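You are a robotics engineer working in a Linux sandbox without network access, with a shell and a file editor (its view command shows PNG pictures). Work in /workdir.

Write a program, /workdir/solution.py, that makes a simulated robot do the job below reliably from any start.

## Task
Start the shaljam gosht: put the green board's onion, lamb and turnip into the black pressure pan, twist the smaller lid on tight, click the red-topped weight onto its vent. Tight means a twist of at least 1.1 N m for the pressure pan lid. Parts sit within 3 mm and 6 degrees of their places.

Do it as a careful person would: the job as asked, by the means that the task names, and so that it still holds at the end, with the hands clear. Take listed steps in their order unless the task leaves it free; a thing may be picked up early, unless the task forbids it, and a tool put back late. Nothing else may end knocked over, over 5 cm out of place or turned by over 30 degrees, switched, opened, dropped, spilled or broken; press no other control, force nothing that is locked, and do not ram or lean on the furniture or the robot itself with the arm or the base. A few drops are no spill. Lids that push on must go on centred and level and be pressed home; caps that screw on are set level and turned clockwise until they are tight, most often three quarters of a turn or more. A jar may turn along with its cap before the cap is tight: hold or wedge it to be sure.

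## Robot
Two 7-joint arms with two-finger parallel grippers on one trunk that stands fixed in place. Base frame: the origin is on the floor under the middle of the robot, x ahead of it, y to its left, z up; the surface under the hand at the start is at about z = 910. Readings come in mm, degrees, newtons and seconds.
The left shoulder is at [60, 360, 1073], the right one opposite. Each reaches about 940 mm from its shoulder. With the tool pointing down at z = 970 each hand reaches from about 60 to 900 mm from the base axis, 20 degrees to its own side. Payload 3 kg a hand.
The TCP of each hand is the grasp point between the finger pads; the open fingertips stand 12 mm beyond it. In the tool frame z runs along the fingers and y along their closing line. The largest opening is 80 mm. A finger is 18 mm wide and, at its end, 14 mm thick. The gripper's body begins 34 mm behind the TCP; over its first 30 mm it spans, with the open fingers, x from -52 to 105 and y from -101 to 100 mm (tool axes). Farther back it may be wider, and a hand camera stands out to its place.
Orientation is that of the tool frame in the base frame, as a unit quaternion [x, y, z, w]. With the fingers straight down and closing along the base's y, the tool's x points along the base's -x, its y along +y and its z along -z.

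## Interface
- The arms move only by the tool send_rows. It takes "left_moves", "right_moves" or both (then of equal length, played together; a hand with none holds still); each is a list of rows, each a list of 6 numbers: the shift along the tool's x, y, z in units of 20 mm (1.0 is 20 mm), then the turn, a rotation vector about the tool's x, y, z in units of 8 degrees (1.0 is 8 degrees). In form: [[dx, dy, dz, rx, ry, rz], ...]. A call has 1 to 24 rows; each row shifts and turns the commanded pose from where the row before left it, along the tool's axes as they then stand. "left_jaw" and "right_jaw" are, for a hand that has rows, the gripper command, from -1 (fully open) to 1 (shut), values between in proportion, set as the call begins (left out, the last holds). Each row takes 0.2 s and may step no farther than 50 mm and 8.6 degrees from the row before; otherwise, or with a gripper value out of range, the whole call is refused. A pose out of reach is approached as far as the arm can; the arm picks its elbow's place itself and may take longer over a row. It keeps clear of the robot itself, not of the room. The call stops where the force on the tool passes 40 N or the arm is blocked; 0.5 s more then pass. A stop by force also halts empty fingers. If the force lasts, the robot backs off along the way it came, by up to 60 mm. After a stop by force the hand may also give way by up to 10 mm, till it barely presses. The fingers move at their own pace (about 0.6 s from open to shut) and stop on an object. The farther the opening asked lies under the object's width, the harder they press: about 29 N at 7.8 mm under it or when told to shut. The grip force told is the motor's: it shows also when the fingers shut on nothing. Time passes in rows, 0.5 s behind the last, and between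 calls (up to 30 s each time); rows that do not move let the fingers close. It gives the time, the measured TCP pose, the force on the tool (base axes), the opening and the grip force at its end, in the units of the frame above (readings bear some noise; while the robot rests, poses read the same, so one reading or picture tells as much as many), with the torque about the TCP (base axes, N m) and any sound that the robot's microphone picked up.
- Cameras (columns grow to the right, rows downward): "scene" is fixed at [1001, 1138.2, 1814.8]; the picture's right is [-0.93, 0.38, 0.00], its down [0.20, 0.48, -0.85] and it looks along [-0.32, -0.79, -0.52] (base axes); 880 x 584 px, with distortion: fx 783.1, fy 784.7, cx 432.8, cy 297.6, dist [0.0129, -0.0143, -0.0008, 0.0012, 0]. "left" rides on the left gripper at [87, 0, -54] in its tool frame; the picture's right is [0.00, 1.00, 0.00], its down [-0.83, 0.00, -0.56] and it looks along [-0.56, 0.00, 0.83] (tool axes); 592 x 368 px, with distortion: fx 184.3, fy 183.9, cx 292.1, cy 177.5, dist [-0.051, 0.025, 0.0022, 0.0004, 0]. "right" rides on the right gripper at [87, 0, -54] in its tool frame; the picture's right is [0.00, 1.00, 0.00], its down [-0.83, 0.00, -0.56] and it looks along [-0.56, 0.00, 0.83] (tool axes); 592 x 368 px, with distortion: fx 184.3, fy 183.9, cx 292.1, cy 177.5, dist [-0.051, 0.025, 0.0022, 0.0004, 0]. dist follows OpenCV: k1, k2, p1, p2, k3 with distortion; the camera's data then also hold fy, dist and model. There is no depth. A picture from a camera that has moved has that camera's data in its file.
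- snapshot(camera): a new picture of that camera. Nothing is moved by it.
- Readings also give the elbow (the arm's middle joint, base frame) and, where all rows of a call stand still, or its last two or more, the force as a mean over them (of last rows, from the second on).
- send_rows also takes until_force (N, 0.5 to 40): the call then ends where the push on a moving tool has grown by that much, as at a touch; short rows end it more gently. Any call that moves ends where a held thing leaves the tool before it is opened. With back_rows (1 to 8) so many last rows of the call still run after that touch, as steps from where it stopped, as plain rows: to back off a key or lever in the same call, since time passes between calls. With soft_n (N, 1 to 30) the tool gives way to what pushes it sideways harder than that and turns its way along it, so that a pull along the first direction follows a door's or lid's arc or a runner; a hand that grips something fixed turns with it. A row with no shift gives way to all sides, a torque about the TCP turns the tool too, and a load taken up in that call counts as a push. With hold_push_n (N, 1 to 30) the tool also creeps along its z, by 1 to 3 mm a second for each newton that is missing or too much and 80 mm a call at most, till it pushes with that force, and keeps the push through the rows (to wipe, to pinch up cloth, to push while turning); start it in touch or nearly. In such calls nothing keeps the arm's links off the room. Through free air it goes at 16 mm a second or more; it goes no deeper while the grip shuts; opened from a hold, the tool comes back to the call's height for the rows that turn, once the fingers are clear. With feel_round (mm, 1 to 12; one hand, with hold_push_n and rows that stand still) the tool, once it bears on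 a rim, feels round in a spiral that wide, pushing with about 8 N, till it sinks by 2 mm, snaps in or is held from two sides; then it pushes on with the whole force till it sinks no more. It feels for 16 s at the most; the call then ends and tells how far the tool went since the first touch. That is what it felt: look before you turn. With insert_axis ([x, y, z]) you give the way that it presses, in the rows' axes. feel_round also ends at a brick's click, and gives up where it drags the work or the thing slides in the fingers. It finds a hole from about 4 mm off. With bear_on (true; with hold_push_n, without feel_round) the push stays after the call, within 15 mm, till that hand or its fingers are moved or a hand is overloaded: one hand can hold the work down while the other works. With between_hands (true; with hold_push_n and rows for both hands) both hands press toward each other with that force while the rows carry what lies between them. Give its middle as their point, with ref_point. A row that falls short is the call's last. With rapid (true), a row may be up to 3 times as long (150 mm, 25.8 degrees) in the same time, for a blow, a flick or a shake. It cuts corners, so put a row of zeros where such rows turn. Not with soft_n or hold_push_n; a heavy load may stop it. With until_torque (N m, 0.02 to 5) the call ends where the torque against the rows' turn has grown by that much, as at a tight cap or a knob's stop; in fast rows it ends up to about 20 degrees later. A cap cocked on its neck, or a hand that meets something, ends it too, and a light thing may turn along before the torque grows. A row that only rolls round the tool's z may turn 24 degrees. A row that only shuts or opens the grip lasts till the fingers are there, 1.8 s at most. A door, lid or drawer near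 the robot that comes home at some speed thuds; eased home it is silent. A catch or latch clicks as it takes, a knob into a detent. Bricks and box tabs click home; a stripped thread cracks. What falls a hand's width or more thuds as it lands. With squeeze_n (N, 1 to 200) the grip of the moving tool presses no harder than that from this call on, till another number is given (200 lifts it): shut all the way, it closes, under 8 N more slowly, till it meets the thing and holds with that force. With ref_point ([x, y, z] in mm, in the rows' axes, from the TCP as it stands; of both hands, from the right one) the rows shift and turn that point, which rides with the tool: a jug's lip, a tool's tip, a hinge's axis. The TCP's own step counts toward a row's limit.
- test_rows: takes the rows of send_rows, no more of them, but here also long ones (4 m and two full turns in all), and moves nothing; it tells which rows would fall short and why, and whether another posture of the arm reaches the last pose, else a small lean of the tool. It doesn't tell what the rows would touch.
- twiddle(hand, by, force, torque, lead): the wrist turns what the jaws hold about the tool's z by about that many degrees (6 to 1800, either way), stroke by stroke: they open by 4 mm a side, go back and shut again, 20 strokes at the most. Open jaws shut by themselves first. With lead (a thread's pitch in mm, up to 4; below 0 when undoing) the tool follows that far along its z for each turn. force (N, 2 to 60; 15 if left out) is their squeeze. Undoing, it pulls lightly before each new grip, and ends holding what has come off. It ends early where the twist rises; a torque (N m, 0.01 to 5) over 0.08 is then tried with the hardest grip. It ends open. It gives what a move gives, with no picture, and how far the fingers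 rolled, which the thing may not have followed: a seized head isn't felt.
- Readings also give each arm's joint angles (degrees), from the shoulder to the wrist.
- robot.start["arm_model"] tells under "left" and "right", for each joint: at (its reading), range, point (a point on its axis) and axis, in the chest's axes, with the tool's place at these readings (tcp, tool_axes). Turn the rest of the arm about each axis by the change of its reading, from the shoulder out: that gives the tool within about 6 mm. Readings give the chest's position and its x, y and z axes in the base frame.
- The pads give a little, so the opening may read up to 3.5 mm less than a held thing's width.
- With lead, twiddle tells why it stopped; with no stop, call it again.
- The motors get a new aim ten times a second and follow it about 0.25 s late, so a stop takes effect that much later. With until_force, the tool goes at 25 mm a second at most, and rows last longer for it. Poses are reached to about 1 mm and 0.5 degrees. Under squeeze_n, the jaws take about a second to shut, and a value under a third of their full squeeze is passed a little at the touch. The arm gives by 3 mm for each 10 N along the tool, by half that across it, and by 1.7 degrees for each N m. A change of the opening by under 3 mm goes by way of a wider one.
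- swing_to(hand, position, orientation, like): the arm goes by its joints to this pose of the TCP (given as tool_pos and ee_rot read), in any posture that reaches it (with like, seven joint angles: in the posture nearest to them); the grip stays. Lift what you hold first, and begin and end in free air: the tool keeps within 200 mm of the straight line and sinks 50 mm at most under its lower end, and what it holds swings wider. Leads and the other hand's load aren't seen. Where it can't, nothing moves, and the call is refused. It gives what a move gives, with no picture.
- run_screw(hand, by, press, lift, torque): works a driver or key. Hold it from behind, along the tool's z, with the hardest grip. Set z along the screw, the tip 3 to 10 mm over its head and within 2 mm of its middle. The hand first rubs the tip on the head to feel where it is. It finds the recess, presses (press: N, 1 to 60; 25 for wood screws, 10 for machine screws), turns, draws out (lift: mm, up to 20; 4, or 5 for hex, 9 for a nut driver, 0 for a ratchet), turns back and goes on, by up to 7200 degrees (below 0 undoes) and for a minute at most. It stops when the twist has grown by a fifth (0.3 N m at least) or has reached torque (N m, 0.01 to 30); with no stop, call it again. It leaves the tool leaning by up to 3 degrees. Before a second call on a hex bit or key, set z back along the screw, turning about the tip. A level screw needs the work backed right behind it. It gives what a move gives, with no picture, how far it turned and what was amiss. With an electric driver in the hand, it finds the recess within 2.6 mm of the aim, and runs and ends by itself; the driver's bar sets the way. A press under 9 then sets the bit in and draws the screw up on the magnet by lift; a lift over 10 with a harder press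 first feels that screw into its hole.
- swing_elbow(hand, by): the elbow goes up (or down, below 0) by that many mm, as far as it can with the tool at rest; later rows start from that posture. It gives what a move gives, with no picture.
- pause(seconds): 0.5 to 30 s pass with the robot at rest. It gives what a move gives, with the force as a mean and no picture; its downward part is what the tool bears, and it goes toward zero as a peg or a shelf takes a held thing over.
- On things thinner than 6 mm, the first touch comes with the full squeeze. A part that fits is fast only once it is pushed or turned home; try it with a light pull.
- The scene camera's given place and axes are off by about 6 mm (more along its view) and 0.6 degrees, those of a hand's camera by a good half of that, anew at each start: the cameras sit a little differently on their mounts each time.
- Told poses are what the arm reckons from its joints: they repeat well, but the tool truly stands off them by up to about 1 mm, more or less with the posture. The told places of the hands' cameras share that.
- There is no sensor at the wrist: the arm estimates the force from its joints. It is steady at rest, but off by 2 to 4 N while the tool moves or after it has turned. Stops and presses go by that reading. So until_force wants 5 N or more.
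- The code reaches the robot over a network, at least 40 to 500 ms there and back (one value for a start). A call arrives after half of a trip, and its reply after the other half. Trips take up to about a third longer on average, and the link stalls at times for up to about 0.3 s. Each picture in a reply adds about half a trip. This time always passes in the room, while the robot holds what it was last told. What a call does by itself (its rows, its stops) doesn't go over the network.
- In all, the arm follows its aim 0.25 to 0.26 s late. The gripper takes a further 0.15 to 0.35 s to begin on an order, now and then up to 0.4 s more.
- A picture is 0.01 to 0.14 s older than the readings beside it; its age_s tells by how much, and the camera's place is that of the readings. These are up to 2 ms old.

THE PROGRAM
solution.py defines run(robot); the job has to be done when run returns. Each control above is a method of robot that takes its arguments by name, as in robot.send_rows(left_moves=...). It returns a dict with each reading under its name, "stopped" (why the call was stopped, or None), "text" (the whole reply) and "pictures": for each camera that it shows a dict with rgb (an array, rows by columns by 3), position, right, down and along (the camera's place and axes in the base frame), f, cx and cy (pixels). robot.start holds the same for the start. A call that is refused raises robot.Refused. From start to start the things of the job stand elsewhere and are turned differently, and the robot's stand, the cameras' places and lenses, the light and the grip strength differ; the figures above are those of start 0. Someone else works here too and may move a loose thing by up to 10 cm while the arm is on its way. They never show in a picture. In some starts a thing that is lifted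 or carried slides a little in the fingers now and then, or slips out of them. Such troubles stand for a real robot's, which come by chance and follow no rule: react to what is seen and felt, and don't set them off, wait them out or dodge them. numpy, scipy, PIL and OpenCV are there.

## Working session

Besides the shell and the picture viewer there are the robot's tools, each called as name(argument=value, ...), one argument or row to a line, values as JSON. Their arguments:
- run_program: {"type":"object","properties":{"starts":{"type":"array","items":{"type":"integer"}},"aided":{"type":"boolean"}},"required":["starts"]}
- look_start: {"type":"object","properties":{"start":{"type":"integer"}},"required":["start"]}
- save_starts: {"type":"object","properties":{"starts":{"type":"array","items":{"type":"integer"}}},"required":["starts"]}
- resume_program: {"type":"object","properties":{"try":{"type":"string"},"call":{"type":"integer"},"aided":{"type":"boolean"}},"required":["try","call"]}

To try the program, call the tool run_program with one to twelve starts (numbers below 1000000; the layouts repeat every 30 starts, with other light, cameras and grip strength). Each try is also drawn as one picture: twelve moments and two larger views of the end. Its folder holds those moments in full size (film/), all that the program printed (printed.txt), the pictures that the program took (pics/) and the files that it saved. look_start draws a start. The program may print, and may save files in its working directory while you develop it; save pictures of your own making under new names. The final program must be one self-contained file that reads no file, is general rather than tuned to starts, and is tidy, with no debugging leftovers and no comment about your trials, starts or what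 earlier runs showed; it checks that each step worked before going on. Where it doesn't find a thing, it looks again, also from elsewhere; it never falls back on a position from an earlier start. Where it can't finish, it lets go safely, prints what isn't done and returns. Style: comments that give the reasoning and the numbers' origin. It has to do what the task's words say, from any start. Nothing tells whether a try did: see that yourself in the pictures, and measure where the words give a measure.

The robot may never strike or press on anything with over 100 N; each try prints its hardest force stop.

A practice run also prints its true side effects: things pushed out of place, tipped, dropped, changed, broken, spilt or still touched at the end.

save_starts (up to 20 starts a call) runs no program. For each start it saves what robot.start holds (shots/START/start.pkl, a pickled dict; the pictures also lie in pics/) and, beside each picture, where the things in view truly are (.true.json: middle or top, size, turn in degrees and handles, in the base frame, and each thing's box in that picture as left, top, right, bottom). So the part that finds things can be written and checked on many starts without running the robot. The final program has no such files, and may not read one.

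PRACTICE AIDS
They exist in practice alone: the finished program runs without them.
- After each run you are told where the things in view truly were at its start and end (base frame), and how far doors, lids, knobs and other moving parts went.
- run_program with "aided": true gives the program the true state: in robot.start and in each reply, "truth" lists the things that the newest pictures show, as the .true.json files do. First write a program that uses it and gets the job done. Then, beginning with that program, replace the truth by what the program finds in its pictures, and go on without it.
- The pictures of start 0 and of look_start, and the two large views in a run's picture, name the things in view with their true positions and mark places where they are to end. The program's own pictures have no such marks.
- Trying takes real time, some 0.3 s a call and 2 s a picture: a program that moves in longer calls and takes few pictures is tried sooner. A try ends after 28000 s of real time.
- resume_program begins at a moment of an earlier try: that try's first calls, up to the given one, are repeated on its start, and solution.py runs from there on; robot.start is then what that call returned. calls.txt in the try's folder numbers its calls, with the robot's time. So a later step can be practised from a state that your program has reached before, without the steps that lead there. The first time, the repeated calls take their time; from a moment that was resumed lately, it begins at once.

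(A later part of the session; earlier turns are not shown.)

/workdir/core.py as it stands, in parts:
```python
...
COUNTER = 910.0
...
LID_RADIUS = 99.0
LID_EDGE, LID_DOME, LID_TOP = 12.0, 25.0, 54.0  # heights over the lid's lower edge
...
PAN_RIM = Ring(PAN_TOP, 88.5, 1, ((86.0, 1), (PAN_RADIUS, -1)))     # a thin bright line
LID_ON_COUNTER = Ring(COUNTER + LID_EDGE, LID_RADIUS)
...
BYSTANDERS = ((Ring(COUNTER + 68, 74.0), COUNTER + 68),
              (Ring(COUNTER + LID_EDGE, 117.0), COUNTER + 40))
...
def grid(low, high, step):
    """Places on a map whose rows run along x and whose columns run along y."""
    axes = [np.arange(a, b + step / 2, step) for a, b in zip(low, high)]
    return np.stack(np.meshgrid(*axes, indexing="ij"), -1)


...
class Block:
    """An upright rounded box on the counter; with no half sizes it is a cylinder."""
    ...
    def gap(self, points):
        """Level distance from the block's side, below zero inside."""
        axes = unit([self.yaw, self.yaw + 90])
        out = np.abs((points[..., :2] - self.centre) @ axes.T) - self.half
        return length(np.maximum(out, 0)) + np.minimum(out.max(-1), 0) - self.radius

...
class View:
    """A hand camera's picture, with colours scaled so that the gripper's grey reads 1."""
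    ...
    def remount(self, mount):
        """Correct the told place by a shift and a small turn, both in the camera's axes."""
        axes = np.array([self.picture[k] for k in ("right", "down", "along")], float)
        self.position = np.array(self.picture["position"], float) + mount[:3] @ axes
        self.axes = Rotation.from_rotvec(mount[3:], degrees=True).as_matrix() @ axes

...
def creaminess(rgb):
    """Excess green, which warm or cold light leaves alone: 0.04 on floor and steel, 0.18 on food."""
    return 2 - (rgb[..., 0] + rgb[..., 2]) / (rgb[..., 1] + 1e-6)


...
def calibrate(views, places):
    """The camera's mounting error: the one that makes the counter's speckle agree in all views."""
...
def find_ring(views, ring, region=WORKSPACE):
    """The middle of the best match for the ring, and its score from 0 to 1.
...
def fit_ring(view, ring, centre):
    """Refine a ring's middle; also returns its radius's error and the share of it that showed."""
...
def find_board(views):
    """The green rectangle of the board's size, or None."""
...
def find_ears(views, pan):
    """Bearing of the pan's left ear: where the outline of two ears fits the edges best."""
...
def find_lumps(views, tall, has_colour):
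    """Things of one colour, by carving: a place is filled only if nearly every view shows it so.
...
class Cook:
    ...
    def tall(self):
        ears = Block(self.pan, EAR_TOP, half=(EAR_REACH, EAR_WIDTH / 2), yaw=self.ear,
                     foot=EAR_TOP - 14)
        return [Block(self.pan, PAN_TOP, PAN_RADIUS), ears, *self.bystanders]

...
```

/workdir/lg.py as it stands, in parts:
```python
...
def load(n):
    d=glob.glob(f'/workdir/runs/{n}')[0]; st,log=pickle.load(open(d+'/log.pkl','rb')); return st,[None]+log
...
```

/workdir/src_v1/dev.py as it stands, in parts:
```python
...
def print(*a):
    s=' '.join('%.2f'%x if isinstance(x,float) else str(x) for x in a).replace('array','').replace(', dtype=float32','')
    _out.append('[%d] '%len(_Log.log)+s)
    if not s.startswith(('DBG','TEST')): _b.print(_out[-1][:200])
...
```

View /workdir/tmp.png

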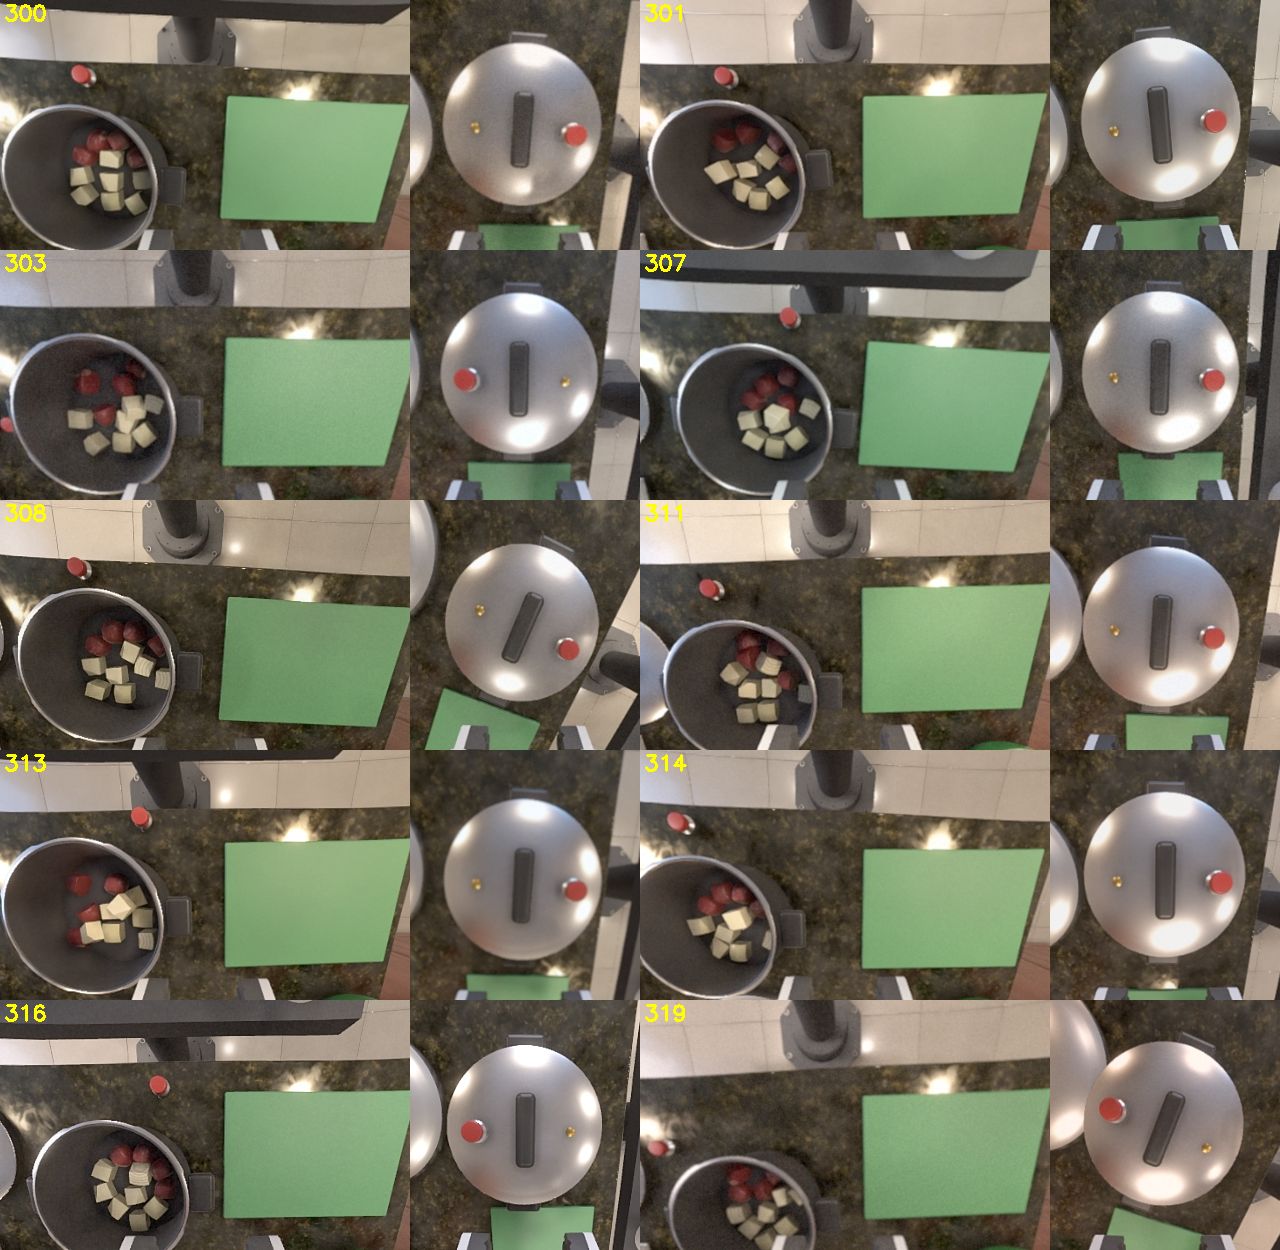

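run_program(
  starts=[332,334,335,336,339,340,342,345,347,348],
  aided=false,
)

```text
start 332: the program ran to its end; ended at 531 s after 292 calls; force stops 0; side effects: none; picture: runs/024_start332/film.png
truly, at the start (base frame, mm): black pressure pan middle [550.0, -75.0, 958.0], turned -90.0 degrees; onion wedge middle [429.0, 332.0, 923.0], turned 74.0 degrees; onion wedge middle [520.0, 180.0, 932.0], turned -103.0 degrees; onion wedge middle [645.0, 92.0, 932.0], turned -50.0 degrees; lamb morsel middle [530.0, 326.0, 932.0], turned 157.0 degrees; lamb morsel middle [558.0, 253.0, 932.0], turned -89.0 degrees; lamb morsel middle [418.0, 266.0, 924.0], turned 87.0 degrees; lamb morsel middle [556.0, 121.0, 932.0], turned -86.0 degrees; turnip cube middle [615.0, 342.0, 931.0], turned 9.0 degrees; turnip cube middle [620.0, 252.0, 931.0], turned -97.0 degrees; turnip cube middle [619.0, 186.0, 930.0], turned -83.0 degrees; turnip cube middle [421.0, 132.0, 922.0], turned 65.0 degrees; pressure pan lid middle [552.0, -353.0, 937.0], turned -95.0 degrees; vent weight middle [441.0, -170.0, 926.0], turned -89.0 degrees; green prep board middle [557.0, 220.0, 914.0], turned -91.0 degrees; onion end middle [734.0, 305.0, 929.0], turned 29.0 degrees
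truly, at the end (base frame, mm): black pressure pan middle [546.0, -76.0, 958.0], turned -90.0 degrees; onion wedge middle [586.0, -116.0, 928.0], turned -122.0 degrees; lamb morsel middle [498.0, -90.0, 928.0], turned -159.0 degrees; lamb morsel middle [540.0, -73.0, 926.0], turned 39.0 degrees; lamb morsel middle [497.0, -58.0, 928.0], turned -20.0 degrees; turnip cube middle [556.0, -95.0, 928.0], turned 74.0 degrees; turnip cube middle [533.0, -56.0, 943.0], turned -90.0 degrees; turnip cube middle [520.0, -115.0, 927.0], turned -30.0 degrees; pressure pan lid middle [546.0, -76.0, 1020.0], turned -90.0 degrees; vent weight middle [601.0, -76.0, 1037.0], turned -88.0 degrees; green prep board middle [557.0, 220.0, 914.0], turned -91.0 degrees; front left knob middle [710.0, -400.0, 930.0], turned to 0.0 degrees (shut 0.0, open 240.0); back left knob middle [710.0, -510.0, 930.0], turned to 0.0 degrees (shut 0.0, open 240.0); onion end middle [734.0, 305.0, 929.0], turned 29.0 degrees; scrap bowl middle [755.0, 305.0, 944.0], turned -90.0 degrees; oven mode dial middle [393.0, -530.0, 816.0], turned to 0.0 degrees (shut 0.0, open 270.0)
truly, parts that move: front left knob turns from 0 (shut) to 240 (open) degrees: 0 at the start, 0 to 0 on the way, 0 at the end; whistle weight slides from 0 (shut) to 6 (open) mm: -0 at the start, -0 to -0 on the way, -0 at the end; back left knob turns from 0 (shut) to 240 (open) degrees: 0 at the start, 0 to 0 on the way, 0 at the end; top pan unit pan drawer slides from 0 (shut) to 475 (open) mm: 0 at the start, 0 to 0 on the way, 0 at the end; oven mode dial turns from 0 (shut) to 270 (open) degrees: 0 at the start, 0 to 0 on the way, 0 at the end
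11 of 11 pieces were let go in the pan.
The lid is tight: it took a twist of 1.9 N m.
The weight is on its vent.

start 334: the program ran to its end; ended at 522 s after 283 calls; force stops 0; side effects: none; picture: runs/024_start334/film.png
truly, at the start (base frame, mm): black pressure pan middle [505.0, -164.0, 958.0], turned -90.0 degrees; onion wedge middle [398.0, 190.0, 932.0], turned 47.0 degrees; onion wedge middle [453.0, 171.0, 932.0], turned 91.0 degrees; onion wedge middle [380.0, 10.0, 928.0], turned 56.0 degrees; lamb morsel middle [367.0, 255.0, 923.0], turned 62.0 degrees; lamb morsel middle [443.0, 109.0, 932.0], turned -23.0 degrees; lamb morsel middle [379.0, 86.0, 928.0], turned 57.0 degrees; lamb morsel middle [495.0, 21.0, 932.0], turned -85.0 degrees; turnip cube middle [555.0, 253.0, 931.0], turned 51.0 degrees; turnip cube middle [557.0, 153.0, 931.0], turned -97.0 degrees; turnip cube middle [557.0, 87.0, 930.0], turned -82.0 degrees; turnip cube middle [473.0, 231.0, 931.0], turned -162.0 degrees; pressure pan lid middle [480.0, -480.0, 937.0], turned 175.0 degrees; vent weight middle [382.0, -145.0, 926.0], turned 91.0 degrees; scrap bowl middle [705.0, 205.0, 944.0], turned -90.0 degrees; onion end middle [705.0, 181.0, 930.0], turned -90.0 degrees
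truly, at the end (base frame, mm): black pressure pan middle [506.0, -163.0, 958.0], turned -91.0 degrees; lamb morsel middle [459.0, -148.0, 928.0], turned 95.0 degrees; lamb morsel middle [481.0, -206.0, 928.0], turned -120.0 degrees; lamb morsel middle [462.0, -180.0, 929.0], turned 18.0 degrees; lamb morsel middle [515.0, -214.0, 928.0], turned -85.0 degrees; turnip cube middle [521.0, -163.0, 927.0], turned 46.0 degrees; turnip cube middle [488.0, -150.0, 928.0], turned -115.0 degrees; turnip cube middle [543.0, -196.0, 927.0], turned -135.0 degrees; pressure pan lid middle [506.0, -163.0, 1020.0], turned -92.0 degrees; vent weight middle [561.0, -165.0, 1037.0], turned 91.0 degrees; front left knob middle [660.0, -500.0, 930.0], turned to 0.0 degrees (shut 0.0, open 240.0); back left knob middle [660.0, -610.0, 930.0], turned to 0.0 degrees (shut 0.0, open 240.0); onion end middle [684.0, 205.0, 929.0], turned 29.0 degrees; green prep board middle [495.0, 120.0, 914.0], turned -90.0 degrees; scrap bowl middle [705.0, 205.0, 944.0], turned -90.0 degrees; onion end middle [705.0, 181.0, 930.0], turned -90.0 degrees
truly, parts that move: whistle weight slides from 0 (shut) to 6 (open) mm: -0 at the start, -0 to -0 on the way, -0 at the end; front left knob turns from 0 (shut) to 240 (open) degrees: 0 at the start, 0 to 0 on the way, 0 at the end; back left knob turns from 0 (shut) to 240 (open) degrees: 0 at the start, 0 to 0 on the way, 0 at the end; top pan unit pan drawer slides from 0 (shut) to 475 (open) mm: 0 at the start, 0 to 0 on the way, 0 at the end
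11 of 11 pieces were let go in the pan.
The lid is tight: it took a twist of 2.1 N m.
The weight is on its vent.

start 335: the program ran to its end; ended at 754 s after 389 calls; force stops 0; side effects: none; picture: runs/024_start335/film.png
truly, at the start (base frame, mm): black pressure pan middle [560.0, -32.0, 958.0], turned -87.0 degrees; onion wedge middle [493.0, 372.0, 932.0], turned 28.0 degrees; onion wedge middle [610.0, 191.0, 932.0], turned 77.0 degrees; onion wedge middle [522.0, 220.0, 932.0], turned 72.0 degrees; lamb morsel middle [635.0, 366.0, 932.0], turned 138.0 degrees; lamb morsel middle [421.0, 354.0, 923.0], turned 42.0 degrees; lamb morsel middle [606.0, 140.0, 933.0], turned -71.0 degrees; lamb morsel middle [545.0, 171.0, 932.0], turned -85.0 degrees; turnip cube middle [661.0, 231.0, 927.0], turned -75.0 degrees; turnip cube middle [607.0, 303.0, 931.0], turned -97.0 degrees; turnip cube middle [607.0, 237.0, 930.0], turned -82.0 degrees; turnip cube middle [475.0, 121.0, 928.0], turned 10.0 degrees; pressure pan lid middle [526.0, -349.0, 937.0], turned -61.0 degrees; vent weight middle [419.0, -85.0, 926.0], turned -152.0 degrees; green prep board middle [545.0, 270.0, 914.0], turned -90.0 degrees; scrap bowl middle [755.0, 355.0, 944.0], turned -90.0 degrees
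truly, at the end (base frame, mm): black pressure pan middle [559.0, -31.0, 958.0], turned -88.0 degrees; onion wedge middle [608.0, -36.0, 928.0], turned 19.0 degrees; lamb morsel middle [566.0, -78.0, 928.0], turned 100.0 degrees; lamb morsel middle [515.0, -13.0, 928.0], turned -27.0 degrees; lamb morsel middle [536.0, -69.0, 929.0], turned -107.0 degrees; lamb morsel middle [515.0, -46.0, 928.0], turned -152.0 degrees; turnip cube middle [550.0, -12.0, 928.0], turned -141.0 degrees; turnip cube middle [578.0, -49.0, 928.0], turned -179.0 degrees; turnip cube middle [560.0, -26.0, 950.0], turned -68.0 degrees; turnip cube middle [594.0, -90.0, 928.0], turned -2.0 degrees; pressure pan lid middle [559.0, -31.0, 1020.0], turned -88.0 degrees; vent weight middle [459.0, -74.0, 926.0], turned -10.0 degrees; green prep board middle [545.0, 270.0, 914.0], turned -90.0 degrees; back left knob middle [710.0, -460.0, 930.0], turned to 0.0 degrees (shut 0.0, open 240.0); front left knob middle [710.0, -350.0, 930.0], turned to 0.0 degrees (shut 0.0, open 240.0); onion end middle [734.0, 355.0, 929.0], turned 29.0 degrees
truly, parts that move: front left knob turns from 0 (shut) to 240 (open) degrees: 0 at the start, 0 to 0 on the way, 0 at the end; whistle weight slides from 0 (shut) to 6 (open) mm: -0 at the start, -0 to -0 on the way, -0 at the end; back left knob turns from 0 (shut) to 240 (open) degrees: 0 at the start, 0 to 0 on the way, 0 at the end; top pan unit pan drawer slides from 0 (shut) to 475 (open) mm: 0 at the start, 0 to 0 on the way, 0 at the end
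11 of 11 pieces were let go in the pan.
The lid is tight: it took a twist of 1.8 N m.
Looking again: stopped in row 8 (right hand): the held thing left the tool; the commanded pose is now the measured one
Looking again: the weight was not found
Looking again: the weight was not found
Looking again: the weight was not found
Looking again: the weight was not found
Looking again: the weight was not found
Looking again: the weight was not found
Looking again: the weight was not found
Stopped: 8 attempts went wrong. Not done: clicking the weight on.

start 336: the program ran to its end; ended at 588 s after 291 calls; force stops 0; side effects: none; picture: runs/024_start336/film.png
truly, at the start (base frame, mm): black pressure pan middle [623.0, -210.0, 958.0], turned -89.0 degrees; onion wedge middle [509.0, 167.0, 932.0], turned 128.0 degrees; onion wedge middle [713.0, 88.0, 923.0], turned -93.0 degrees; onion wedge middle [468.0, 59.0, 923.0], turned -32.0 degrees; lamb morsel middle [585.0, 245.0, 932.0], turned 39.0 degrees; lamb morsel middle [649.0, 232.0, 932.0], turned -89.0 degrees; lamb morsel middle [610.0, 85.0, 933.0], turned 179.0 degrees; lamb morsel middle [595.0, 21.0, 932.0], turned -85.0 degrees; turnip cube middle [468.0, 111.0, 923.0], turned -80.0 degrees; turnip cube middle [657.0, 153.0, 931.0], turned -97.0 degrees; turnip cube middle [657.0, 87.0, 930.0], turned -82.0 degrees; turnip cube middle [677.0, 26.0, 931.0], turned -99.0 degrees; pressure pan lid middle [584.0, -466.0, 937.0], turned 1.0 degrees; vent weight middle [471.0, -201.0, 926.0], turned -54.0 degrees; green prep board middle [595.0, 120.0, 914.0], turned -90.0 degrees; onion end middle [784.0, 205.0, 929.0], turned 29.0 degrees
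truly, at the end (base frame, mm): black pressure pan middle [654.0, -157.0, 958.0], turned -91.0 degrees; onion wedge middle [663.0, -122.0, 928.0], turned -93.0 degrees; onion wedge middle [718.0, -161.0, 928.0], turned 166.0 degrees; lamb morsel middle [626.0, -205.0, 928.0], turned -135.0 degrees; lamb morsel middle [610.0, -172.0, 929.0], turned 180.0 degrees; lamb morsel middle [607.0, -138.0, 928.0], turned -15.0 degrees; turnip cube middle [664.0, -216.0, 928.0], turned -69.0 degrees; turnip cube middle [671.0, -161.0, 927.0], turned -126.0 degrees; turnip cube middle [700.0, -193.0, 926.0], turned 63.0 degrees; turnip cube middle [636.0, -143.0, 929.0], turned -92.0 degrees; pressure pan lid middle [654.0, -157.0, 1020.0], turned 89.0 degrees; vent weight middle [599.0, -156.0, 1037.0], turned -55.0 degrees; front left knob middle [760.0, -500.0, 930.0], turned to 0.0 degrees (shut 0.0, open 240.0); green prep board middle [595.0, 120.0, 914.0], turned -90.0 degrees; oven mode dial middle [443.0, -630.0, 816.0], turned to 0.0 degrees (shut 0.0, open 270.0)
truly, parts that move: front left knob turns from 0 (shut) to 240 (open) degrees: 0 at the start, 0 to 0 on the way, 0 at the end; whistle weight slides from 0 (shut) to 6 (open) mm: -0 at the start, -0 to -0 on the way, -0 at the end; back left knob turns from 0 (shut) to 240 (open) degrees: 0 at the start, 0 to 0 on the way, 0 at the end; top pan unit pan drawer slides from 0 (shut) to 475 (open) mm: 0 at the start, 0 to 0 on the way, 0 at the end; oven mode dial turns from 0 (shut) to 270 (open) degrees: 0 at the start, 0 to 0 on the way, 0 at the end
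11 of 11 pieces were let go in the pan.
The lid is tight: it took a twist of 1.9 N m.
The weight is on its vent.

start 339: the program ran to its end; ended at 619 s after 313 calls; force stops 8, the hardest at 60 N; side effects: none; picture: runs/024_start339/film.png
truly, at the start (base frame, mm): black pressure pan middle [397.0, -76.0, 958.0], turned 90.0 degrees; onion wedge middle [333.0, 342.0, 928.0], turned -106.0 degrees; onion wedge middle [323.0, 273.0, 923.0], turned -99.0 degrees; onion wedge middle [398.0, 342.0, 932.0], turned -18.0 degrees; lamb morsel middle [395.0, 188.0, 932.0], turned 67.0 degrees; lamb morsel middle [510.0, 143.0, 932.0], turned 95.0 degrees; lamb morsel middle [327.0, 222.0, 924.0], turned 97.0 degrees; lamb morsel middle [557.0, 27.0, 923.0], turned 135.0 degrees; turnip cube middle [568.0, 190.0, 927.0], turned -112.0 degrees; turnip cube middle [512.0, 264.0, 931.0], turned -96.0 degrees; turnip cube middle [513.0, 199.0, 930.0], turned -81.0 degrees; turnip cube middle [323.0, 165.0, 922.0], turned -160.0 degrees; pressure pan lid middle [438.0, -387.0, 937.0], turned 83.0 degrees; vent weight middle [456.0, -235.0, 926.0], turned 8.0 degrees; scrap bowl middle [655.0, 305.0, 944.0], turned -90.0 degrees; onion end middle [655.0, 328.0, 930.0], turned -11.0 degrees
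truly, at the end (base frame, mm): black pressure pan middle [400.0, -136.0, 958.0], turned 89.0 degrees; lamb morsel middle [355.0, -149.0, 928.0], turned 30.0 degrees; lamb morsel middle [377.0, -175.0, 928.0], turned 55.0 degrees; lamb morsel middle [355.0, -114.0, 955.0], turned 165.0 degrees; lamb morsel middle [409.0, -180.0, 928.0], turned 103.0 degrees; pressure pan lid middle [400.0, -136.0, 1020.0], turned 86.0 degrees; vent weight middle [456.0, -235.0, 926.0], turned 8.0 degrees; front left knob middle [610.0, -400.0, 930.0], turned to 0.0 degrees (shut 0.0, open 240.0); back left knob middle [610.0, -510.0, 930.0], turned to 0.0 degrees (shut 0.0, open 240.0); green prep board middle [451.0, 230.0, 914.0], turned -89.0 degrees; onion end middle [634.0, 305.0, 929.0], turned 29.0 degrees; scrap bowl middle [655.0, 305.0, 944.0], turned -90.0 degrees; onion end middle [655.0, 328.0, 930.0], turned -11.0 degrees; onion end middle [655.0, 281.0, 930.0], turned -90.0 degrees; onion end middle [677.0, 304.0, 927.0], turned -56.0 degrees; warming knob middle [610.0, -700.0, 930.0], turned to 0.0 degrees (shut 0.0, open 240.0)
truly, parts that move: whistle weight slides from 0 (shut) to 6 (open) mm: -0 at the start, -0 to -0 on the way, -0 at the end; front left knob turns from 0 (shut) to 240 (open) degrees: 0 at the start, 0 to 0 on the way, 0 at the end; back left knob turns from 0 (shut) to 240 (open) degrees: 0 at the start, 0 to 0 on the way, 0 at the end; top pan unit pan drawer slides from 0 (shut) to 475 (open) mm: 0 at the start, 0 to 0 on the way, 0 at the end; warming knob turns from 0 (shut) to 240 (open) degrees: 0 at the start, 0 to 0 on the way, 0 at the end
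11 of 11 pieces were let go in the pan.
The lid is tight: it took a twist of 1.8 N m.
Looking again: stopped in row 20 (right hand): the force on the tool passed its limit at 47 N (the readings are from after the stop); the commanded pose is now the measured one
Looking again: stopped in row 20 (right hand): the force on the tool passed its limit at 51 N (the readings are from after the stop); the commanded pose is now the measured one
Looking again: stopped in row 21 (right hand): the force on the tool passed its limit at 41 N (the readings are from after the stop); the commanded pose is now the measured one
Looking again: stopped in row 20 (right hand): the force on the tool passed its limit at 51 N (the readings are from after the stop); the commanded pose is now the measured one
Looking again: stopped in row 20 (right hand): the force on the tool passed its limit at 55 N (the readings are from after the stop); the commanded pose is now the measured one
Looking again: stopped in row 20 (right hand): the force on the tool passed its limit at 60 N (the readings are from after the stop); the commanded pose is now the measured one
Looking again: stopped in row 20 (right hand): the force on the tool passed its limit at 57 N (the readings are from after the stop); the commanded pose is now the measured one
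Looking again: stopped in row 20 (right hand): the force on the tool passed its limit at 53 N (the readings are from after the stop); the commanded pose is now the measured one
Stopped: 8 attempts went wrong. Not done: clicking the weight on.

start 340: the program ran to its end; ended at 549 s after 286 calls; force stops 0; side effects: none; picture: runs/024_start340/film.png
truly, at the start (base frame, mm): black pressure pan middle [525.0, -55.0, 958.0], turned -94.0 degrees; onion wedge middle [441.0, 267.0, 932.0], turned 23.0 degrees; onion wedge middle [382.0, 321.0, 928.0], turned -64.0 degrees; onion wedge middle [387.0, 148.0, 927.0], turned 106.0 degrees; lamb morsel middle [443.0, 399.0, 932.0], turned -21.0 degrees; lamb morsel middle [373.0, 32.0, 923.0], turned -66.0 degrees; lamb morsel middle [499.0, 365.0, 933.0], turned -121.0 degrees; lamb morsel middle [503.0, 172.0, 932.0], turned -84.0 degrees; turnip cube middle [385.0, 374.0, 928.0], turned 43.0 degrees; turnip cube middle [562.0, 305.0, 931.0], turned -95.0 degrees; turnip cube middle [563.0, 240.0, 930.0], turned -81.0 degrees; turnip cube middle [575.0, 160.0, 931.0], turned -61.0 degrees; pressure pan lid middle [479.0, -341.0, 937.0], turned -54.0 degrees; vent weight middle [400.0, -112.0, 926.0], turned -73.0 degrees; green prep board middle [501.0, 271.0, 914.0], turned -89.0 degrees; front left knob middle [660.0, -350.0, 930.0], turned to 0.0 degrees (shut 0.0, open 240.0)
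truly, at the end (base frame, mm): black pressure pan middle [526.0, -55.0, 958.0], turned -95.0 degrees; lamb morsel middle [464.0, -63.0, 927.0], turned -78.0 degrees; lamb morsel middle [524.0, -65.0, 926.0], turned 17.0 degrees; lamb morsel middle [504.0, -98.0, 928.0], turned -112.0 degrees; turnip cube middle [536.0, -102.0, 927.0], turned 8.0 degrees; turnip cube middle [586.0, -87.0, 928.0], turned -72.0 degrees; turnip cube middle [546.0, -50.0, 928.0], turned -52.0 degrees; turnip cube middle [518.0, -33.0, 941.0], turned -48.0 degrees; pressure pan lid middle [526.0, -55.0, 1020.0], turned -95.0 degrees; vent weight middle [581.0, -59.0, 1037.0], turned -75.0 degrees; green prep board middle [501.0, 271.0, 914.0], turned -89.0 degrees; back left knob middle [660.0, -460.0, 930.0], turned to 0.0 degrees (shut 0.0, open 240.0); front left knob middle [660.0, -350.0, 930.0], turned to 0.0 degrees (shut 0.0, open 240.0); onion end middle [684.0, 355.0, 929.0], turned 29.0 degrees; scrap bowl middle [705.0, 355.0, 944.0], turned -90.0 degrees; onion end middle [705.0, 331.0, 930.0], turned -90.0 degrees
truly, parts that move: front left knob turns from 0 (shut) to 240 (open) degrees: 0 at the start, 0 to 0 on the way, 0 at the end; whistle weight slides from 0 (shut) to 6 (open) mm: -0 at the start, -0 to -0 on the way, -0 at the end; back left knob turns from 0 (shut) to 240 (open) degrees: 0 at the start, 0 to 0 on the way, 0 at the end; top pan unit pan drawer slides from 0 (shut) to 475 (open) mm: 0 at the start, 0 to 0 on the way, 0 at the end
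11 of 11 pieces were let go in the pan.
The lid is tight: it took a twist of 1.9 N m.
The weight is on its vent.

start 342: the program ran to its end; ended at 611 s after 283 calls; force stops 0; side effects: none; picture: runs/024_start342/film.png
truly, at the start (base frame, mm): black pressure pan middle [468.0, -66.0, 958.0], turned -84.0 degrees; onion wedge middle [322.0, 218.0, 923.0], turned 82.0 degrees; onion wedge middle [496.0, 102.0, 932.0], turned -131.0 degrees; onion wedge middle [367.0, 336.0, 932.0], turned 141.0 degrees; lamb morsel middle [437.0, 355.0, 932.0], turned -46.0 degrees; lamb morsel middle [445.0, 254.0, 932.0], turned -89.0 degrees; lamb morsel middle [445.0, 188.0, 933.0], turned -100.0 degrees; lamb morsel middle [445.0, 121.0, 932.0], turned -85.0 degrees; turnip cube middle [554.0, 326.0, 929.0], turned 25.0 degrees; turnip cube middle [507.0, 253.0, 931.0], turned -97.0 degrees; turnip cube middle [507.0, 187.0, 930.0], turned -82.0 degrees; turnip cube middle [376.0, 101.0, 931.0], turned -116.0 degrees; pressure pan lid middle [475.0, -398.0, 937.0], turned 122.0 degrees; vent weight middle [325.0, 0.0, 926.0], turned -135.0 degrees; scrap bowl middle [655.0, 305.0, 944.0], turned -90.0 degrees; onion end middle [634.0, 305.0, 929.0], turned 29.0 degrees
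truly, at the end (base frame, mm): black pressure pan middle [468.0, -65.0, 958.0], turned -85.0 degrees; lamb morsel middle [443.0, -107.0, 928.0], turned -119.0 degrees; lamb morsel middle [424.0, -80.0, 929.0], turned -165.0 degrees; lamb morsel middle [425.0, -47.0, 928.0], turned -20.0 degrees; turnip cube middle [459.0, -55.0, 928.0], turned -2.0 degrees; turnip cube middle [485.0, -64.0, 927.0], turned -92.0 degrees; turnip cube middle [506.0, -91.0, 926.0], turned -155.0 degrees; turnip cube middle [476.0, -111.0, 927.0], turned -174.0 degrees; pressure pan lid middle [468.0, -65.0, 1020.0], turned 94.0 degrees; vent weight middle [413.0, -69.0, 1037.0], turned -133.0 degrees; front left knob middle [610.0, -400.0, 930.0], turned to 0.0 degrees (shut 0.0, open 240.0); back left knob middle [610.0, -510.0, 930.0], turned to 0.0 degrees (shut 0.0, open 240.0); onion end middle [634.0, 305.0, 929.0], turned 29.0 degrees; scrap bowl middle [655.0, 305.0, 944.0], turned -90.0 degrees; green prep board middle [445.0, 220.0, 914.0], turned -90.0 degrees; onion end middle [655.0, 281.0, 930.0], turned -90.0 degrees
truly, parts that move: whistle weight slides from 0 (shut) to 6 (open) mm: -0 at the start, -0 to -0 on the way, -0 at the end; front left knob turns from 0 (shut) to 240 (open) degrees: 0 at the start, 0 to 0 on the way, 0 at the end; back left knob turns from 0 (shut) to 240 (open) degrees: 0 at the start, 0 to 0 on the way, 0 at the end; top pan unit pan drawer slides from 0 (shut) to 475 (open) mm: 0 at the start, 0 to 0 on the way, 0 at the end
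11 of 11 pieces were let go in the pan.
The lid is tight: it took a twist of 1.8 N m.
The weight is on its vent.

start 345: the program ran to its end; ended at 626 s after 299 calls; force stops 0; side effects: none; picture: runs/024_start345/film.png
truly, at the start (base frame, mm): black pressure pan middle [600.0, -75.0, 958.0], turned -90.0 degrees; onion wedge middle [706.0, 136.0, 929.0], turned 120.0 degrees; onion wedge middle [709.0, 193.0, 928.0], turned -124.0 degrees; onion wedge middle [538.0, 111.0, 932.0], turned 78.0 degrees; lamb morsel middle [481.0, 196.0, 928.0], turned 16.0 degrees; lamb morsel middle [547.0, 350.0, 932.0], turned -12.0 degrees; lamb morsel middle [467.0, 45.0, 924.0], turned 4.0 degrees; lamb morsel middle [595.0, 121.0, 932.0], turned -85.0 degrees; turnip cube middle [668.0, 346.0, 931.0], turned -156.0 degrees; turnip cube middle [657.0, 253.0, 931.0], turned -97.0 degrees; turnip cube middle [657.0, 187.0, 930.0], turned -82.0 degrees; turnip cube middle [562.0, 196.0, 931.0], turned -17.0 degrees; pressure pan lid middle [550.0, -378.0, 937.0], turned -12.0 degrees; vent weight middle [529.0, -229.0, 926.0], turned -164.0 degrees; green prep board middle [595.0, 220.0, 914.0], turned -90.0 degrees; front left knob middle [760.0, -400.0, 930.0], turned to 0.0 degrees (shut 0.0, open 240.0)
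truly, at the end (base frame, mm): black pressure pan middle [602.0, -74.0, 958.0], turned -91.0 degrees; lamb morsel middle [559.0, -48.0, 928.0], turned -4.0 degrees; lamb morsel middle [558.0, -89.0, 928.0], turned 21.0 degrees; lamb morsel middle [584.0, -63.0, 927.0], turned 3.0 degrees; lamb morsel middle [578.0, -115.0, 928.0], turned -110.0 degrees; turnip cube middle [600.0, -72.0, 953.0], turned -161.0 degrees; turnip cube middle [646.0, -124.0, 928.0], turned 177.0 degrees; turnip cube middle [616.0, -73.0, 926.0], turned -82.0 degrees; turnip cube middle [608.0, -125.0, 927.0], turned -71.0 degrees; pressure pan lid middle [602.0, -74.0, 1020.0], turned 89.0 degrees; vent weight middle [547.0, -74.0, 1037.0], turned 175.0 degrees; green prep board middle [595.0, 220.0, 914.0], turned -90.0 degrees; front left knob middle [760.0, -400.0, 930.0], turned to 0.0 degrees (shut 0.0, open 240.0); oven mode dial middle [443.0, -530.0, 816.0], turned to 0.0 degrees (shut 0.0, open 270.0); back left knob middle [760.0, -510.0, 930.0], turned to 0.0 degrees (shut 0.0, open 240.0); onion end middle [784.0, 305.0, 929.0], turned 29.0 degrees
truly, parts that move: front left knob turns from 0 (shut) to 240 (open) degrees: 0 at the start, 0 to 0 on the way, 0 at the end; whistle weight slides from 0 (shut) to 6 (open) mm: -0 at the start, -0 to -0 on the way, -0 at the end; back left knob turns from 0 (shut) to 240 (open) degrees: 0 at the start, 0 to 0 on the way, 0 at the end; top pan unit pan drawer slides from 0 (shut) to 475 (open) mm: 0 at the start, 0 to 0 on the way, 0 at the end; oven mode dial turns from 0 (shut) to 270 (open) degrees: 0 at the start, 0 to 0 on the way, 0 at the end
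11 of 11 pieces were let go in the pan.
Looking again: the lid no longer shows where it was
The lid is tight: it took a twist of 1.7 N m.
The weight is on its vent.

start 347: the program ran to its end; ended at 633 s after 293 calls; force stops 0; side effects: none; picture: runs/024_start347/film.png
truly, at the start (base frame, mm): black pressure pan middle [526.0, -26.0, 958.0], turned -86.0 degrees; onion wedge middle [547.0, 135.0, 932.0], turned -9.0 degrees; onion wedge middle [375.0, 397.0, 923.0], turned 45.0 degrees; onion wedge middle [482.0, 288.0, 932.0], turned -174.0 degrees; lamb morsel middle [609.0, 142.0, 928.0], turned -87.0 degrees; lamb morsel middle [563.0, 370.0, 932.0], turned -79.0 degrees; lamb morsel middle [419.0, 301.0, 933.0], turned 6.0 degrees; lamb morsel middle [495.0, 171.0, 932.0], turned -85.0 degrees; turnip cube middle [368.0, 232.0, 922.0], turned 83.0 degrees; turnip cube middle [557.0, 303.0, 931.0], turned -97.0 degrees; turnip cube middle [557.0, 237.0, 930.0], turned -82.0 degrees; turnip cube middle [375.0, -57.0, 922.0], turned -3.0 degrees; pressure pan lid middle [512.0, -377.0, 937.0], turned -120.0 degrees; vent weight middle [414.0, -205.0, 926.0], turned -71.0 degrees; scrap bowl middle [705.0, 355.0, 944.0], turned -90.0 degrees; onion end middle [684.0, 355.0, 929.0], turned 29.0 degrees
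truly, at the end (base frame, mm): black pressure pan middle [524.0, -24.0, 958.0], turned -88.0 degrees; lamb morsel middle [498.0, -64.0, 928.0], turned -129.0 degrees; lamb morsel middle [479.0, -37.0, 928.0], turned -13.0 degrees; lamb morsel middle [522.0, -9.0, 926.0], turned 171.0 degrees; turnip cube middle [368.0, 232.0, 922.0], turned 83.0 degrees; turnip cube middle [576.0, -67.0, 928.0], turned -143.0 degrees; turnip cube middle [528.0, -42.0, 928.0], turned -83.0 degrees; turnip cube middle [530.0, -67.0, 927.0], turned -82.0 degrees; pressure pan lid middle [524.0, -24.0, 1020.0], turned -88.0 degrees; vent weight middle [579.0, -22.0, 1037.0], turned -69.0 degrees; green prep board middle [495.0, 270.0, 914.0], turned -90.0 degrees; back left knob middle [660.0, -460.0, 930.0], turned to 0.0 degrees (shut 0.0, open 240.0); front left knob middle [660.0, -350.0, 930.0], turned to 0.0 degrees (shut 0.0, open 240.0); onion end middle [684.0, 355.0, 929.0], turned 29.0 degrees; scrap bowl middle [705.0, 355.0, 944.0], turned -90.0 degrees; onion end middle [705.0, 378.0, 930.0], turned -11.0 degrees
truly, parts that move: whistle weight slides from 0 (shut) to 6 (open) mm: -0 at the start, -0 to -0 on the way, -0 at the end; front left knob turns from 0 (shut) to 240 (open) degrees: 0 at the start, 0 to 0 on the way, 0 at the end; back left knob turns from 0 (shut) to 240 (open) degrees: 0 at the start, 0 to 0 on the way, 0 at the end; top pan unit pan drawer slides from 0 (shut) to 475 (open) mm: 0 at the start, 0 to 0 on the way, 0 at the end; oven mode dial turns from 0 (shut) to 270 (open) degrees: 0 at the start, 0 to 0 on the way, 0 at the end
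Looking again: a piece is not where it was seen
10 of 10 pieces were let go in the pan.
The lid is tight: it took a twist of 1.9 N m.
The weight is on its vent.

start 348: the program ran to its end; ended at 606 s after 287 calls; force stops 0; side effects: none; picture: runs/024_start348/film.png
truly, at the start (base frame, mm): black pressure pan middle [614.0, -137.0, 958.0], turned -86.0 degrees; onion wedge middle [530.0, 288.0, 932.0], turned 75.0 degrees; onion wedge middle [510.0, 225.0, 932.0], turned -35.0 degrees; onion wedge middle [531.0, 41.0, 932.0], turned -91.0 degrees; lamb morsel middle [603.0, 278.0, 932.0], turned -83.0 degrees; lamb morsel middle [470.0, 156.0, 923.0], turned -13.0 degrees; lamb morsel middle [559.0, 180.0, 933.0], turned 177.0 degrees; lamb morsel middle [599.0, 80.0, 932.0], turned -86.0 degrees; turnip cube middle [604.0, 150.0, 931.0], turned -101.0 degrees; turnip cube middle [664.0, 210.0, 931.0], turned -98.0 degrees; turnip cube middle [663.0, 145.0, 930.0], turned -83.0 degrees; turnip cube middle [711.0, 57.0, 926.0], turned 89.0 degrees; pressure pan lid middle [587.0, -478.0, 937.0], turned 10.0 degrees; vent weight middle [540.0, -303.0, 926.0], turned 56.0 degrees; green prep board middle [601.0, 179.0, 914.0], turned -91.0 degrees; onion end middle [784.0, 255.0, 929.0], turned 29.0 degrees
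truly, at the end (base frame, mm): black pressure pan middle [614.0, -135.0, 958.0], turned -87.0 degrees; lamb morsel middle [590.0, -176.0, 928.0], turned -122.0 degrees; lamb morsel middle [584.0, -128.0, 927.0], turned 18.0 degrees; lamb morsel middle [570.0, -151.0, 928.0], turned -166.0 degrees; turnip cube middle [624.0, -186.0, 927.0], turned 105.0 degrees; turnip cube middle [628.0, -134.0, 927.0], turned -87.0 degrees; turnip cube middle [652.0, -167.0, 926.0], turned -129.0 degrees; turnip cube middle [607.0, -122.0, 947.0], turned 91.0 degrees; pressure pan lid middle [614.0, -135.0, 1020.0], turned 88.0 degrees; vent weight middle [559.0, -134.0, 1037.0], turned 56.0 degrees; green prep board middle [601.0, 179.0, 914.0], turned -91.0 degrees; front left knob middle [760.0, -450.0, 930.0], turned to 0.0 degrees (shut 0.0, open 240.0); oven mode dial middle [443.0, -580.0, 816.0], turned to 0.0 degrees (shut 0.0, open 270.0); back left knob middle [760.0, -560.0, 930.0], turned to 0.0 degrees (shut 0.0, open 240.0)
truly, parts that move: whistle weight slides from 0 (shut) to 6 (open) mm: -0 at the start, -0 to -0 on the way, -0 at the end; front left knob turns from 0 (shut) to 240 (open) degrees: 0 at the start, 0 to 0 on the way, 0 at the end; back left knob turns from 0 (shut) to 240 (open) degrees: 0 at the start, 0 to 0 on the way, 0 at the end; top pan unit pan drawer slides from 0 (shut) to 475 (open) mm: 0 at the start, 0 to 0 on the way, 0 at the end; oven mode dial turns from 0 (shut) to 270 (open) degrees: 0 at the start, 0 to 0 on the way, 0 at the end
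11 of 11 pieces were let go in the pan.
The lid is tight: it took a twist of 1.8 N m.
The weight is on its vent.
```

```bash
cd /workdir && ls runs/024_start347/pics | head -30 | tr '\n' ' '; cat runs/024_start347/pics/002_left.json 2>/dev/null | tr -d ' \n' | cut -c1-600; cat > sh2.py <<'E'
import sys,glob,cv2,numpy as np,os
d='runs/'+sys.argv[1]; L=sorted(glob.glob(d+'/pics/*_%s.png'%sys.argv[2])); idx=eval(sys.argv[3]); cols=int(sys.argv[4]) if len(sys.argv)>4 else 3
ims=[]
for i in idx:
    im=cv2.imread(L[i])[:260]; cv2.putText(im,os.path.basename(L[i]),(4,20),0,.6,(0,255,255),2); ims.append(im)
while len(ims)%cols: ims.append(ims[0]*0)
cv2.imwrite('tmp.png',np.vstack([np.hstack(ims[i:i+cols]) for i in range(0,len(ims),cols)]))
E
python sh2.py 024_start347 left 'range(1,7)' 2
```

```text
000_left.json 000_left.png 000_right.json 000_right.png 000_scene.json 000_scene.png 002_left.json 002_left.png 004_right.json 004_right.png 007_right.json 007_right.png 009_right.json 009_right.png 012_right.json 012_right.png 015_right.json 015_right.png 017_right.json 017_right.png 022_left.json 022_left.png 025_left.json 025_left.png 027_left.json 027_left.png 030_left.json 030_left.png 032_left.json 032_left.png {"position":[479.1,230.9,1358.0],"right":[0.0189,0.9998,-0.0002],"down":[0.9317,-0.0176,0.3629],"along":[0.3628,-0.0071,-0.9319],"f":184.3,"cx":292.1,"cy":177.5,"fy":183.9,"dist":[-0.051,0.025,0.0022,0.0004,0],"model":"radial","age_s":0.122}
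```

View /workdir/tmp.png

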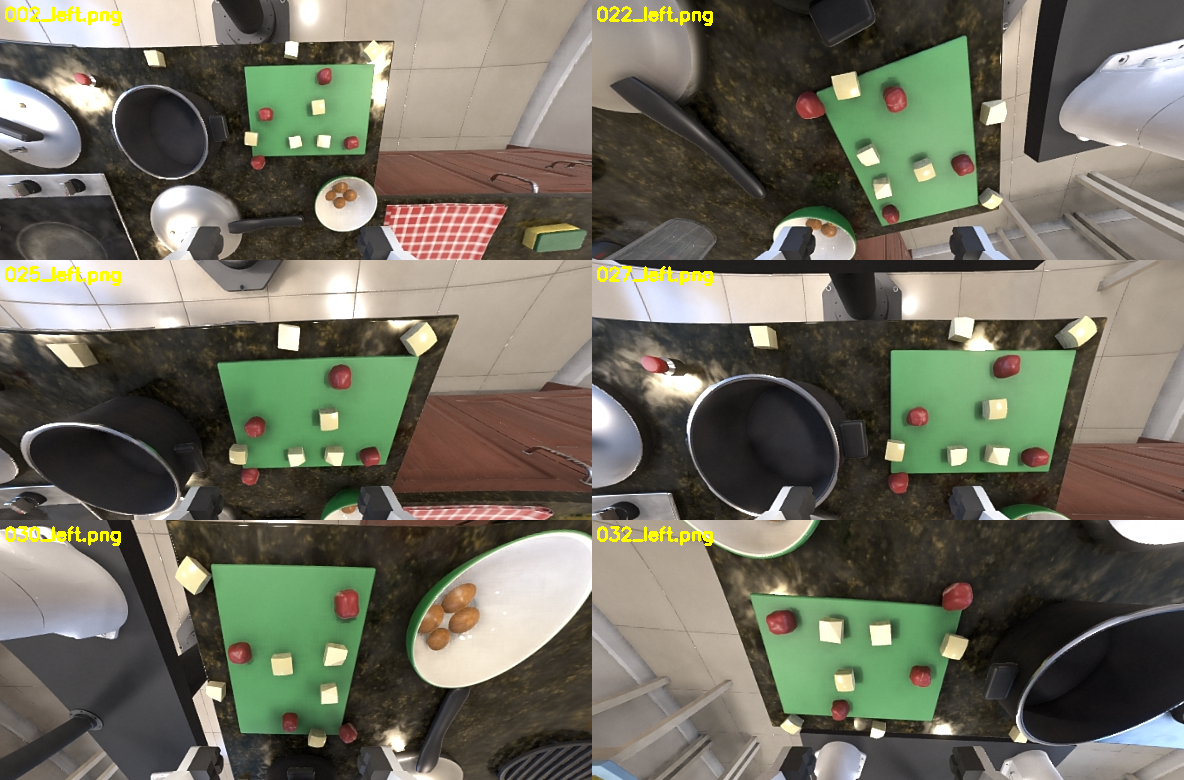

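```bash
cd /workdir && cat > rp.py <<'E'
"""views of any run from its pics folder, calibrated (cached)"""
import glob,json,os,sys,cv2,pickle,io,contextlib,numpy as np
from core import *
np.set_printoptions(precision=2,suppress=True,linewidth=200,legacy='1.25')
quiet=lambda:contextlib.redirect_stdout(io.StringIO())
def pics(n):
    P={}
    for f in sorted(glob.glob(f'/workdir/runs/{n}/pics/*t.png')):
        b=os.path.basename(f)[:-4]; p=json.load(open(f[:-3]+'json')); p['rgb']=cv2.imread(f)[...,::-1].copy(); P[b]=p
    return P
def views(n):
    P=pics(n); grey={s:np.median(P['000_'+s]['rgb'][-6:,250:340].reshape(-1,3),0) for s in ('left','right')}
    V=[]
    for b,p in P.items():
        if b[:3]=='000': continue
        v=View(p,grey[b[4:]],np.zeros(6)); v.name=b; v.side=b[4:]; v.greyv=grey[v.side]; V.append(v)
    f=f'/workdir/tmp/mount_{n}.pkl'
    if os.path.exists(f): M=pickle.load(open(f,'rb'))
    else:
        R=V[2:7]; L=V[7:12]; c=R[2].position[:2]-[20,0]; d=L[0].position[:2]-[0,-150]
        M=dict(right=calibrate(R,grid(c+[-180,-330],c+[130,300],1.25)),left=calibrate(L,grid(d+[-170,-300],d+[300,170],1.25)))
        pickle.dump(M,open(f,'wb'))
    for v in V: v.remount(M[v.side])
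    return V
def surveys(V):
    s=''.join(v.side[0] for v in V); import re
    return [V[m.start():m.start()+12] for m in re.finditer('(?=lrrrrrrlllll)',s)]
def cook(W):
    c=Cook.__new__(Cook); c.misses=[]
    c.board=find_board([v for v in W if v.side=='left']); c.pan=fit_ring(W[2],PAN_RIM,find_ring(W,PAN_RIM)[0])[0]; c.ear=find_ears(W,c.pan); c.lid=find_ring(W,LID_ON_COUNTER)[0]
    c.bystanders=[]
    for ring,top in BYSTANDERS:
        centre,score=find_ring(W,ring)
        if score>.42: c.bystanders.append(Block(centre,top,ring.radius+3))
    return c
E
cat > t18.py <<'E'
from rp import *
V=views('024_start347'); print(V[0].greyv,V[1].greyv)
for W in surveys(V):
    c=cook(W); tall=c.tall()+[Block(c.lid,COUNTER+LID_DOME,LID_RADIUS+8)]
    for l in find_lumps(W,tall,is_pale):
        if l.area>100 and c.board.gap(l.centre)<250: print(W[0].name,l.centre.round(),l.area,l.rgb,(l.rgb*V[0].greyv).round(),'%.2f'%creaminess(l.rgb),l.is_food)
E
python t18.py
```

```text
[222. 219. 222.] [173. 167. 170.]
002_left [373. 397.] 1280.0 [1.14 1.11 0.85] [253. 242. 188.] 0.20 True
002_left [378. -54.] 1032.0 [1.15 1.16 0.98] [255. 254. 219.] 0.16 True
002_left [381. 231.] 184.0 [1.05 1.05 0.95] [233. 231. 212.] 0.10 False
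002_left [481. 289.] 1140.0 [1.09 1.05 0.79] [243. 231. 176.] 0.21 True
002_left [548. 136.] 1088.0 [1.02 0.97 0.73] [227. 212. 161.] 0.20 True
002_left [557. 304.] 1184.0 [1.14 1.14 0.93] [253. 250. 206.] 0.19 True
002_left [557. 238.] 1016.0 [1.15 1.16 0.99] [255. 254. 220.] 0.16 True
158_left [377. -55.] 1068.0 [1.15 1.14 0.97] [254. 250. 216.] 0.14 True
158_left [382. 229.] 108.0 [0.86 0.85 0.71] [191. 186. 158.] 0.14 False
158_left [544. 238.] 232.0 [1.09 1.13 1.  ] [242. 247. 221.] 0.15 False
158_left [557. 301.] 896.0 [1.11 1.11 0.91] [246. 243. 202.] 0.18 True
158_left [565. 239.] 460.0 [1.08 1.12 0.93] [241. 246. 205.] 0.21 True
233_left [381. 231.] 180.0 [1.13 1.14 1.02] [251. 249. 227.] 0.11 False
```

```bash
cd /workdir && cat > t19.py <<'E'
import glob,cv2,numpy as np,re,sys
R={}
for d in glob.glob('runs/*/pics')+glob.glob('shots/*/pics'):
    n=int(re.findall(r'(\d+)/pics',d)[0]); o=[]
    try:
        for s in ('left','right'):
            im=cv2.imread(f'{d}/000_{s}.png')[...,::-1]; o.append(np.median(im[-6:,250:340].reshape(-1,3),0))
    except TypeError: continue
    R[n]=o
print(len(R))
for k,s in enumerate(('left','right')):
    o=sorted(R,key=lambda n:R[n][k][1]); print(s,'dark',[(n,int(R[n][k][1])) for n in o[:7]],'bright',[(n,int(R[n][k][1])) for n in o[-9:]],'median',R[o[len(o)//2]][k][1])
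    o=sorted(R,key=lambda n:R[n][k][0]/R[n][k][2]); print('  r/b',[(n,round(float(R[n][k][0]/R[n][k][2]),2)) for n in o[:4]+o[-4:]])
E
python t19.py
```

```text
99
left dark [(26, 106), (185, 107), (19, 112), (202, 114), (150, 117), (190, 118), (22, 118)] bright [(123, 185), (127, 186), (136, 187), (141, 189), (335, 195), (140, 195), (12, 201), (139, 205), (347, 219)] median 148.0
  r/b [(10, 0.97), (1, 0.98), (3, 0.99), (211, 0.99), (345, 1.29), (22, 1.3), (204, 1.32), (202, 1.45)]
right dark [(212, 81), (236, 82), (0, 85), (129, 116), (2, 119), (217, 121), (121, 122)] bright [(7, 173), (20, 174), (300, 175), (182, 179), (206, 180), (140, 180), (334, 183), (339, 191), (12, 218)] median 148.0
  r/b [(139, 0.84), (1, 0.95), (15, 0.95), (3, 0.96), (311, 1.19), (157, 1.26), (319, 1.26), (127, 1.28)][ WARN:0@0.458] global loadsave.cpp:275 findDecoder imread_('runs/008_start0/pics/000_left.png'): can't open/read file: check file path/integrity
[ WARN:0@0.494] global loadsave.cpp:275 findDecoder imread_('runs/017_start187/pics/000_left.png'): can't open/read file: check file path/integrity
[ WARN:0@0.617] global loadsave.cpp:275 findDecoder imread_('runs/021_start209/pics/000_left.png'): can't open/read file: check file path/integrity
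[ WARN:0@1.172] global loadsave.cpp:275 findDecoder imread_('runs/022_start209/pics/000_left.png'): can't open/read file: check file path/integrity
[ WARN:0@1.173] global loadsave.cpp:275 findDecoder imread_('runs/006_start0/pics/000_left.png'): can't open/read file: check file path/integrity
[ WARN:0@2.118] global loadsave.cpp:275 findDecoder imread_('runs/010_start0/pics/000_left.png'): can't open/read file: check file path/integrity
[ WARN:0@2.749] global loadsave.cpp:275 findDecoder imread_('runs/005_start0/pics/000_left.png'): can't open/read file: check file path/integrity
```

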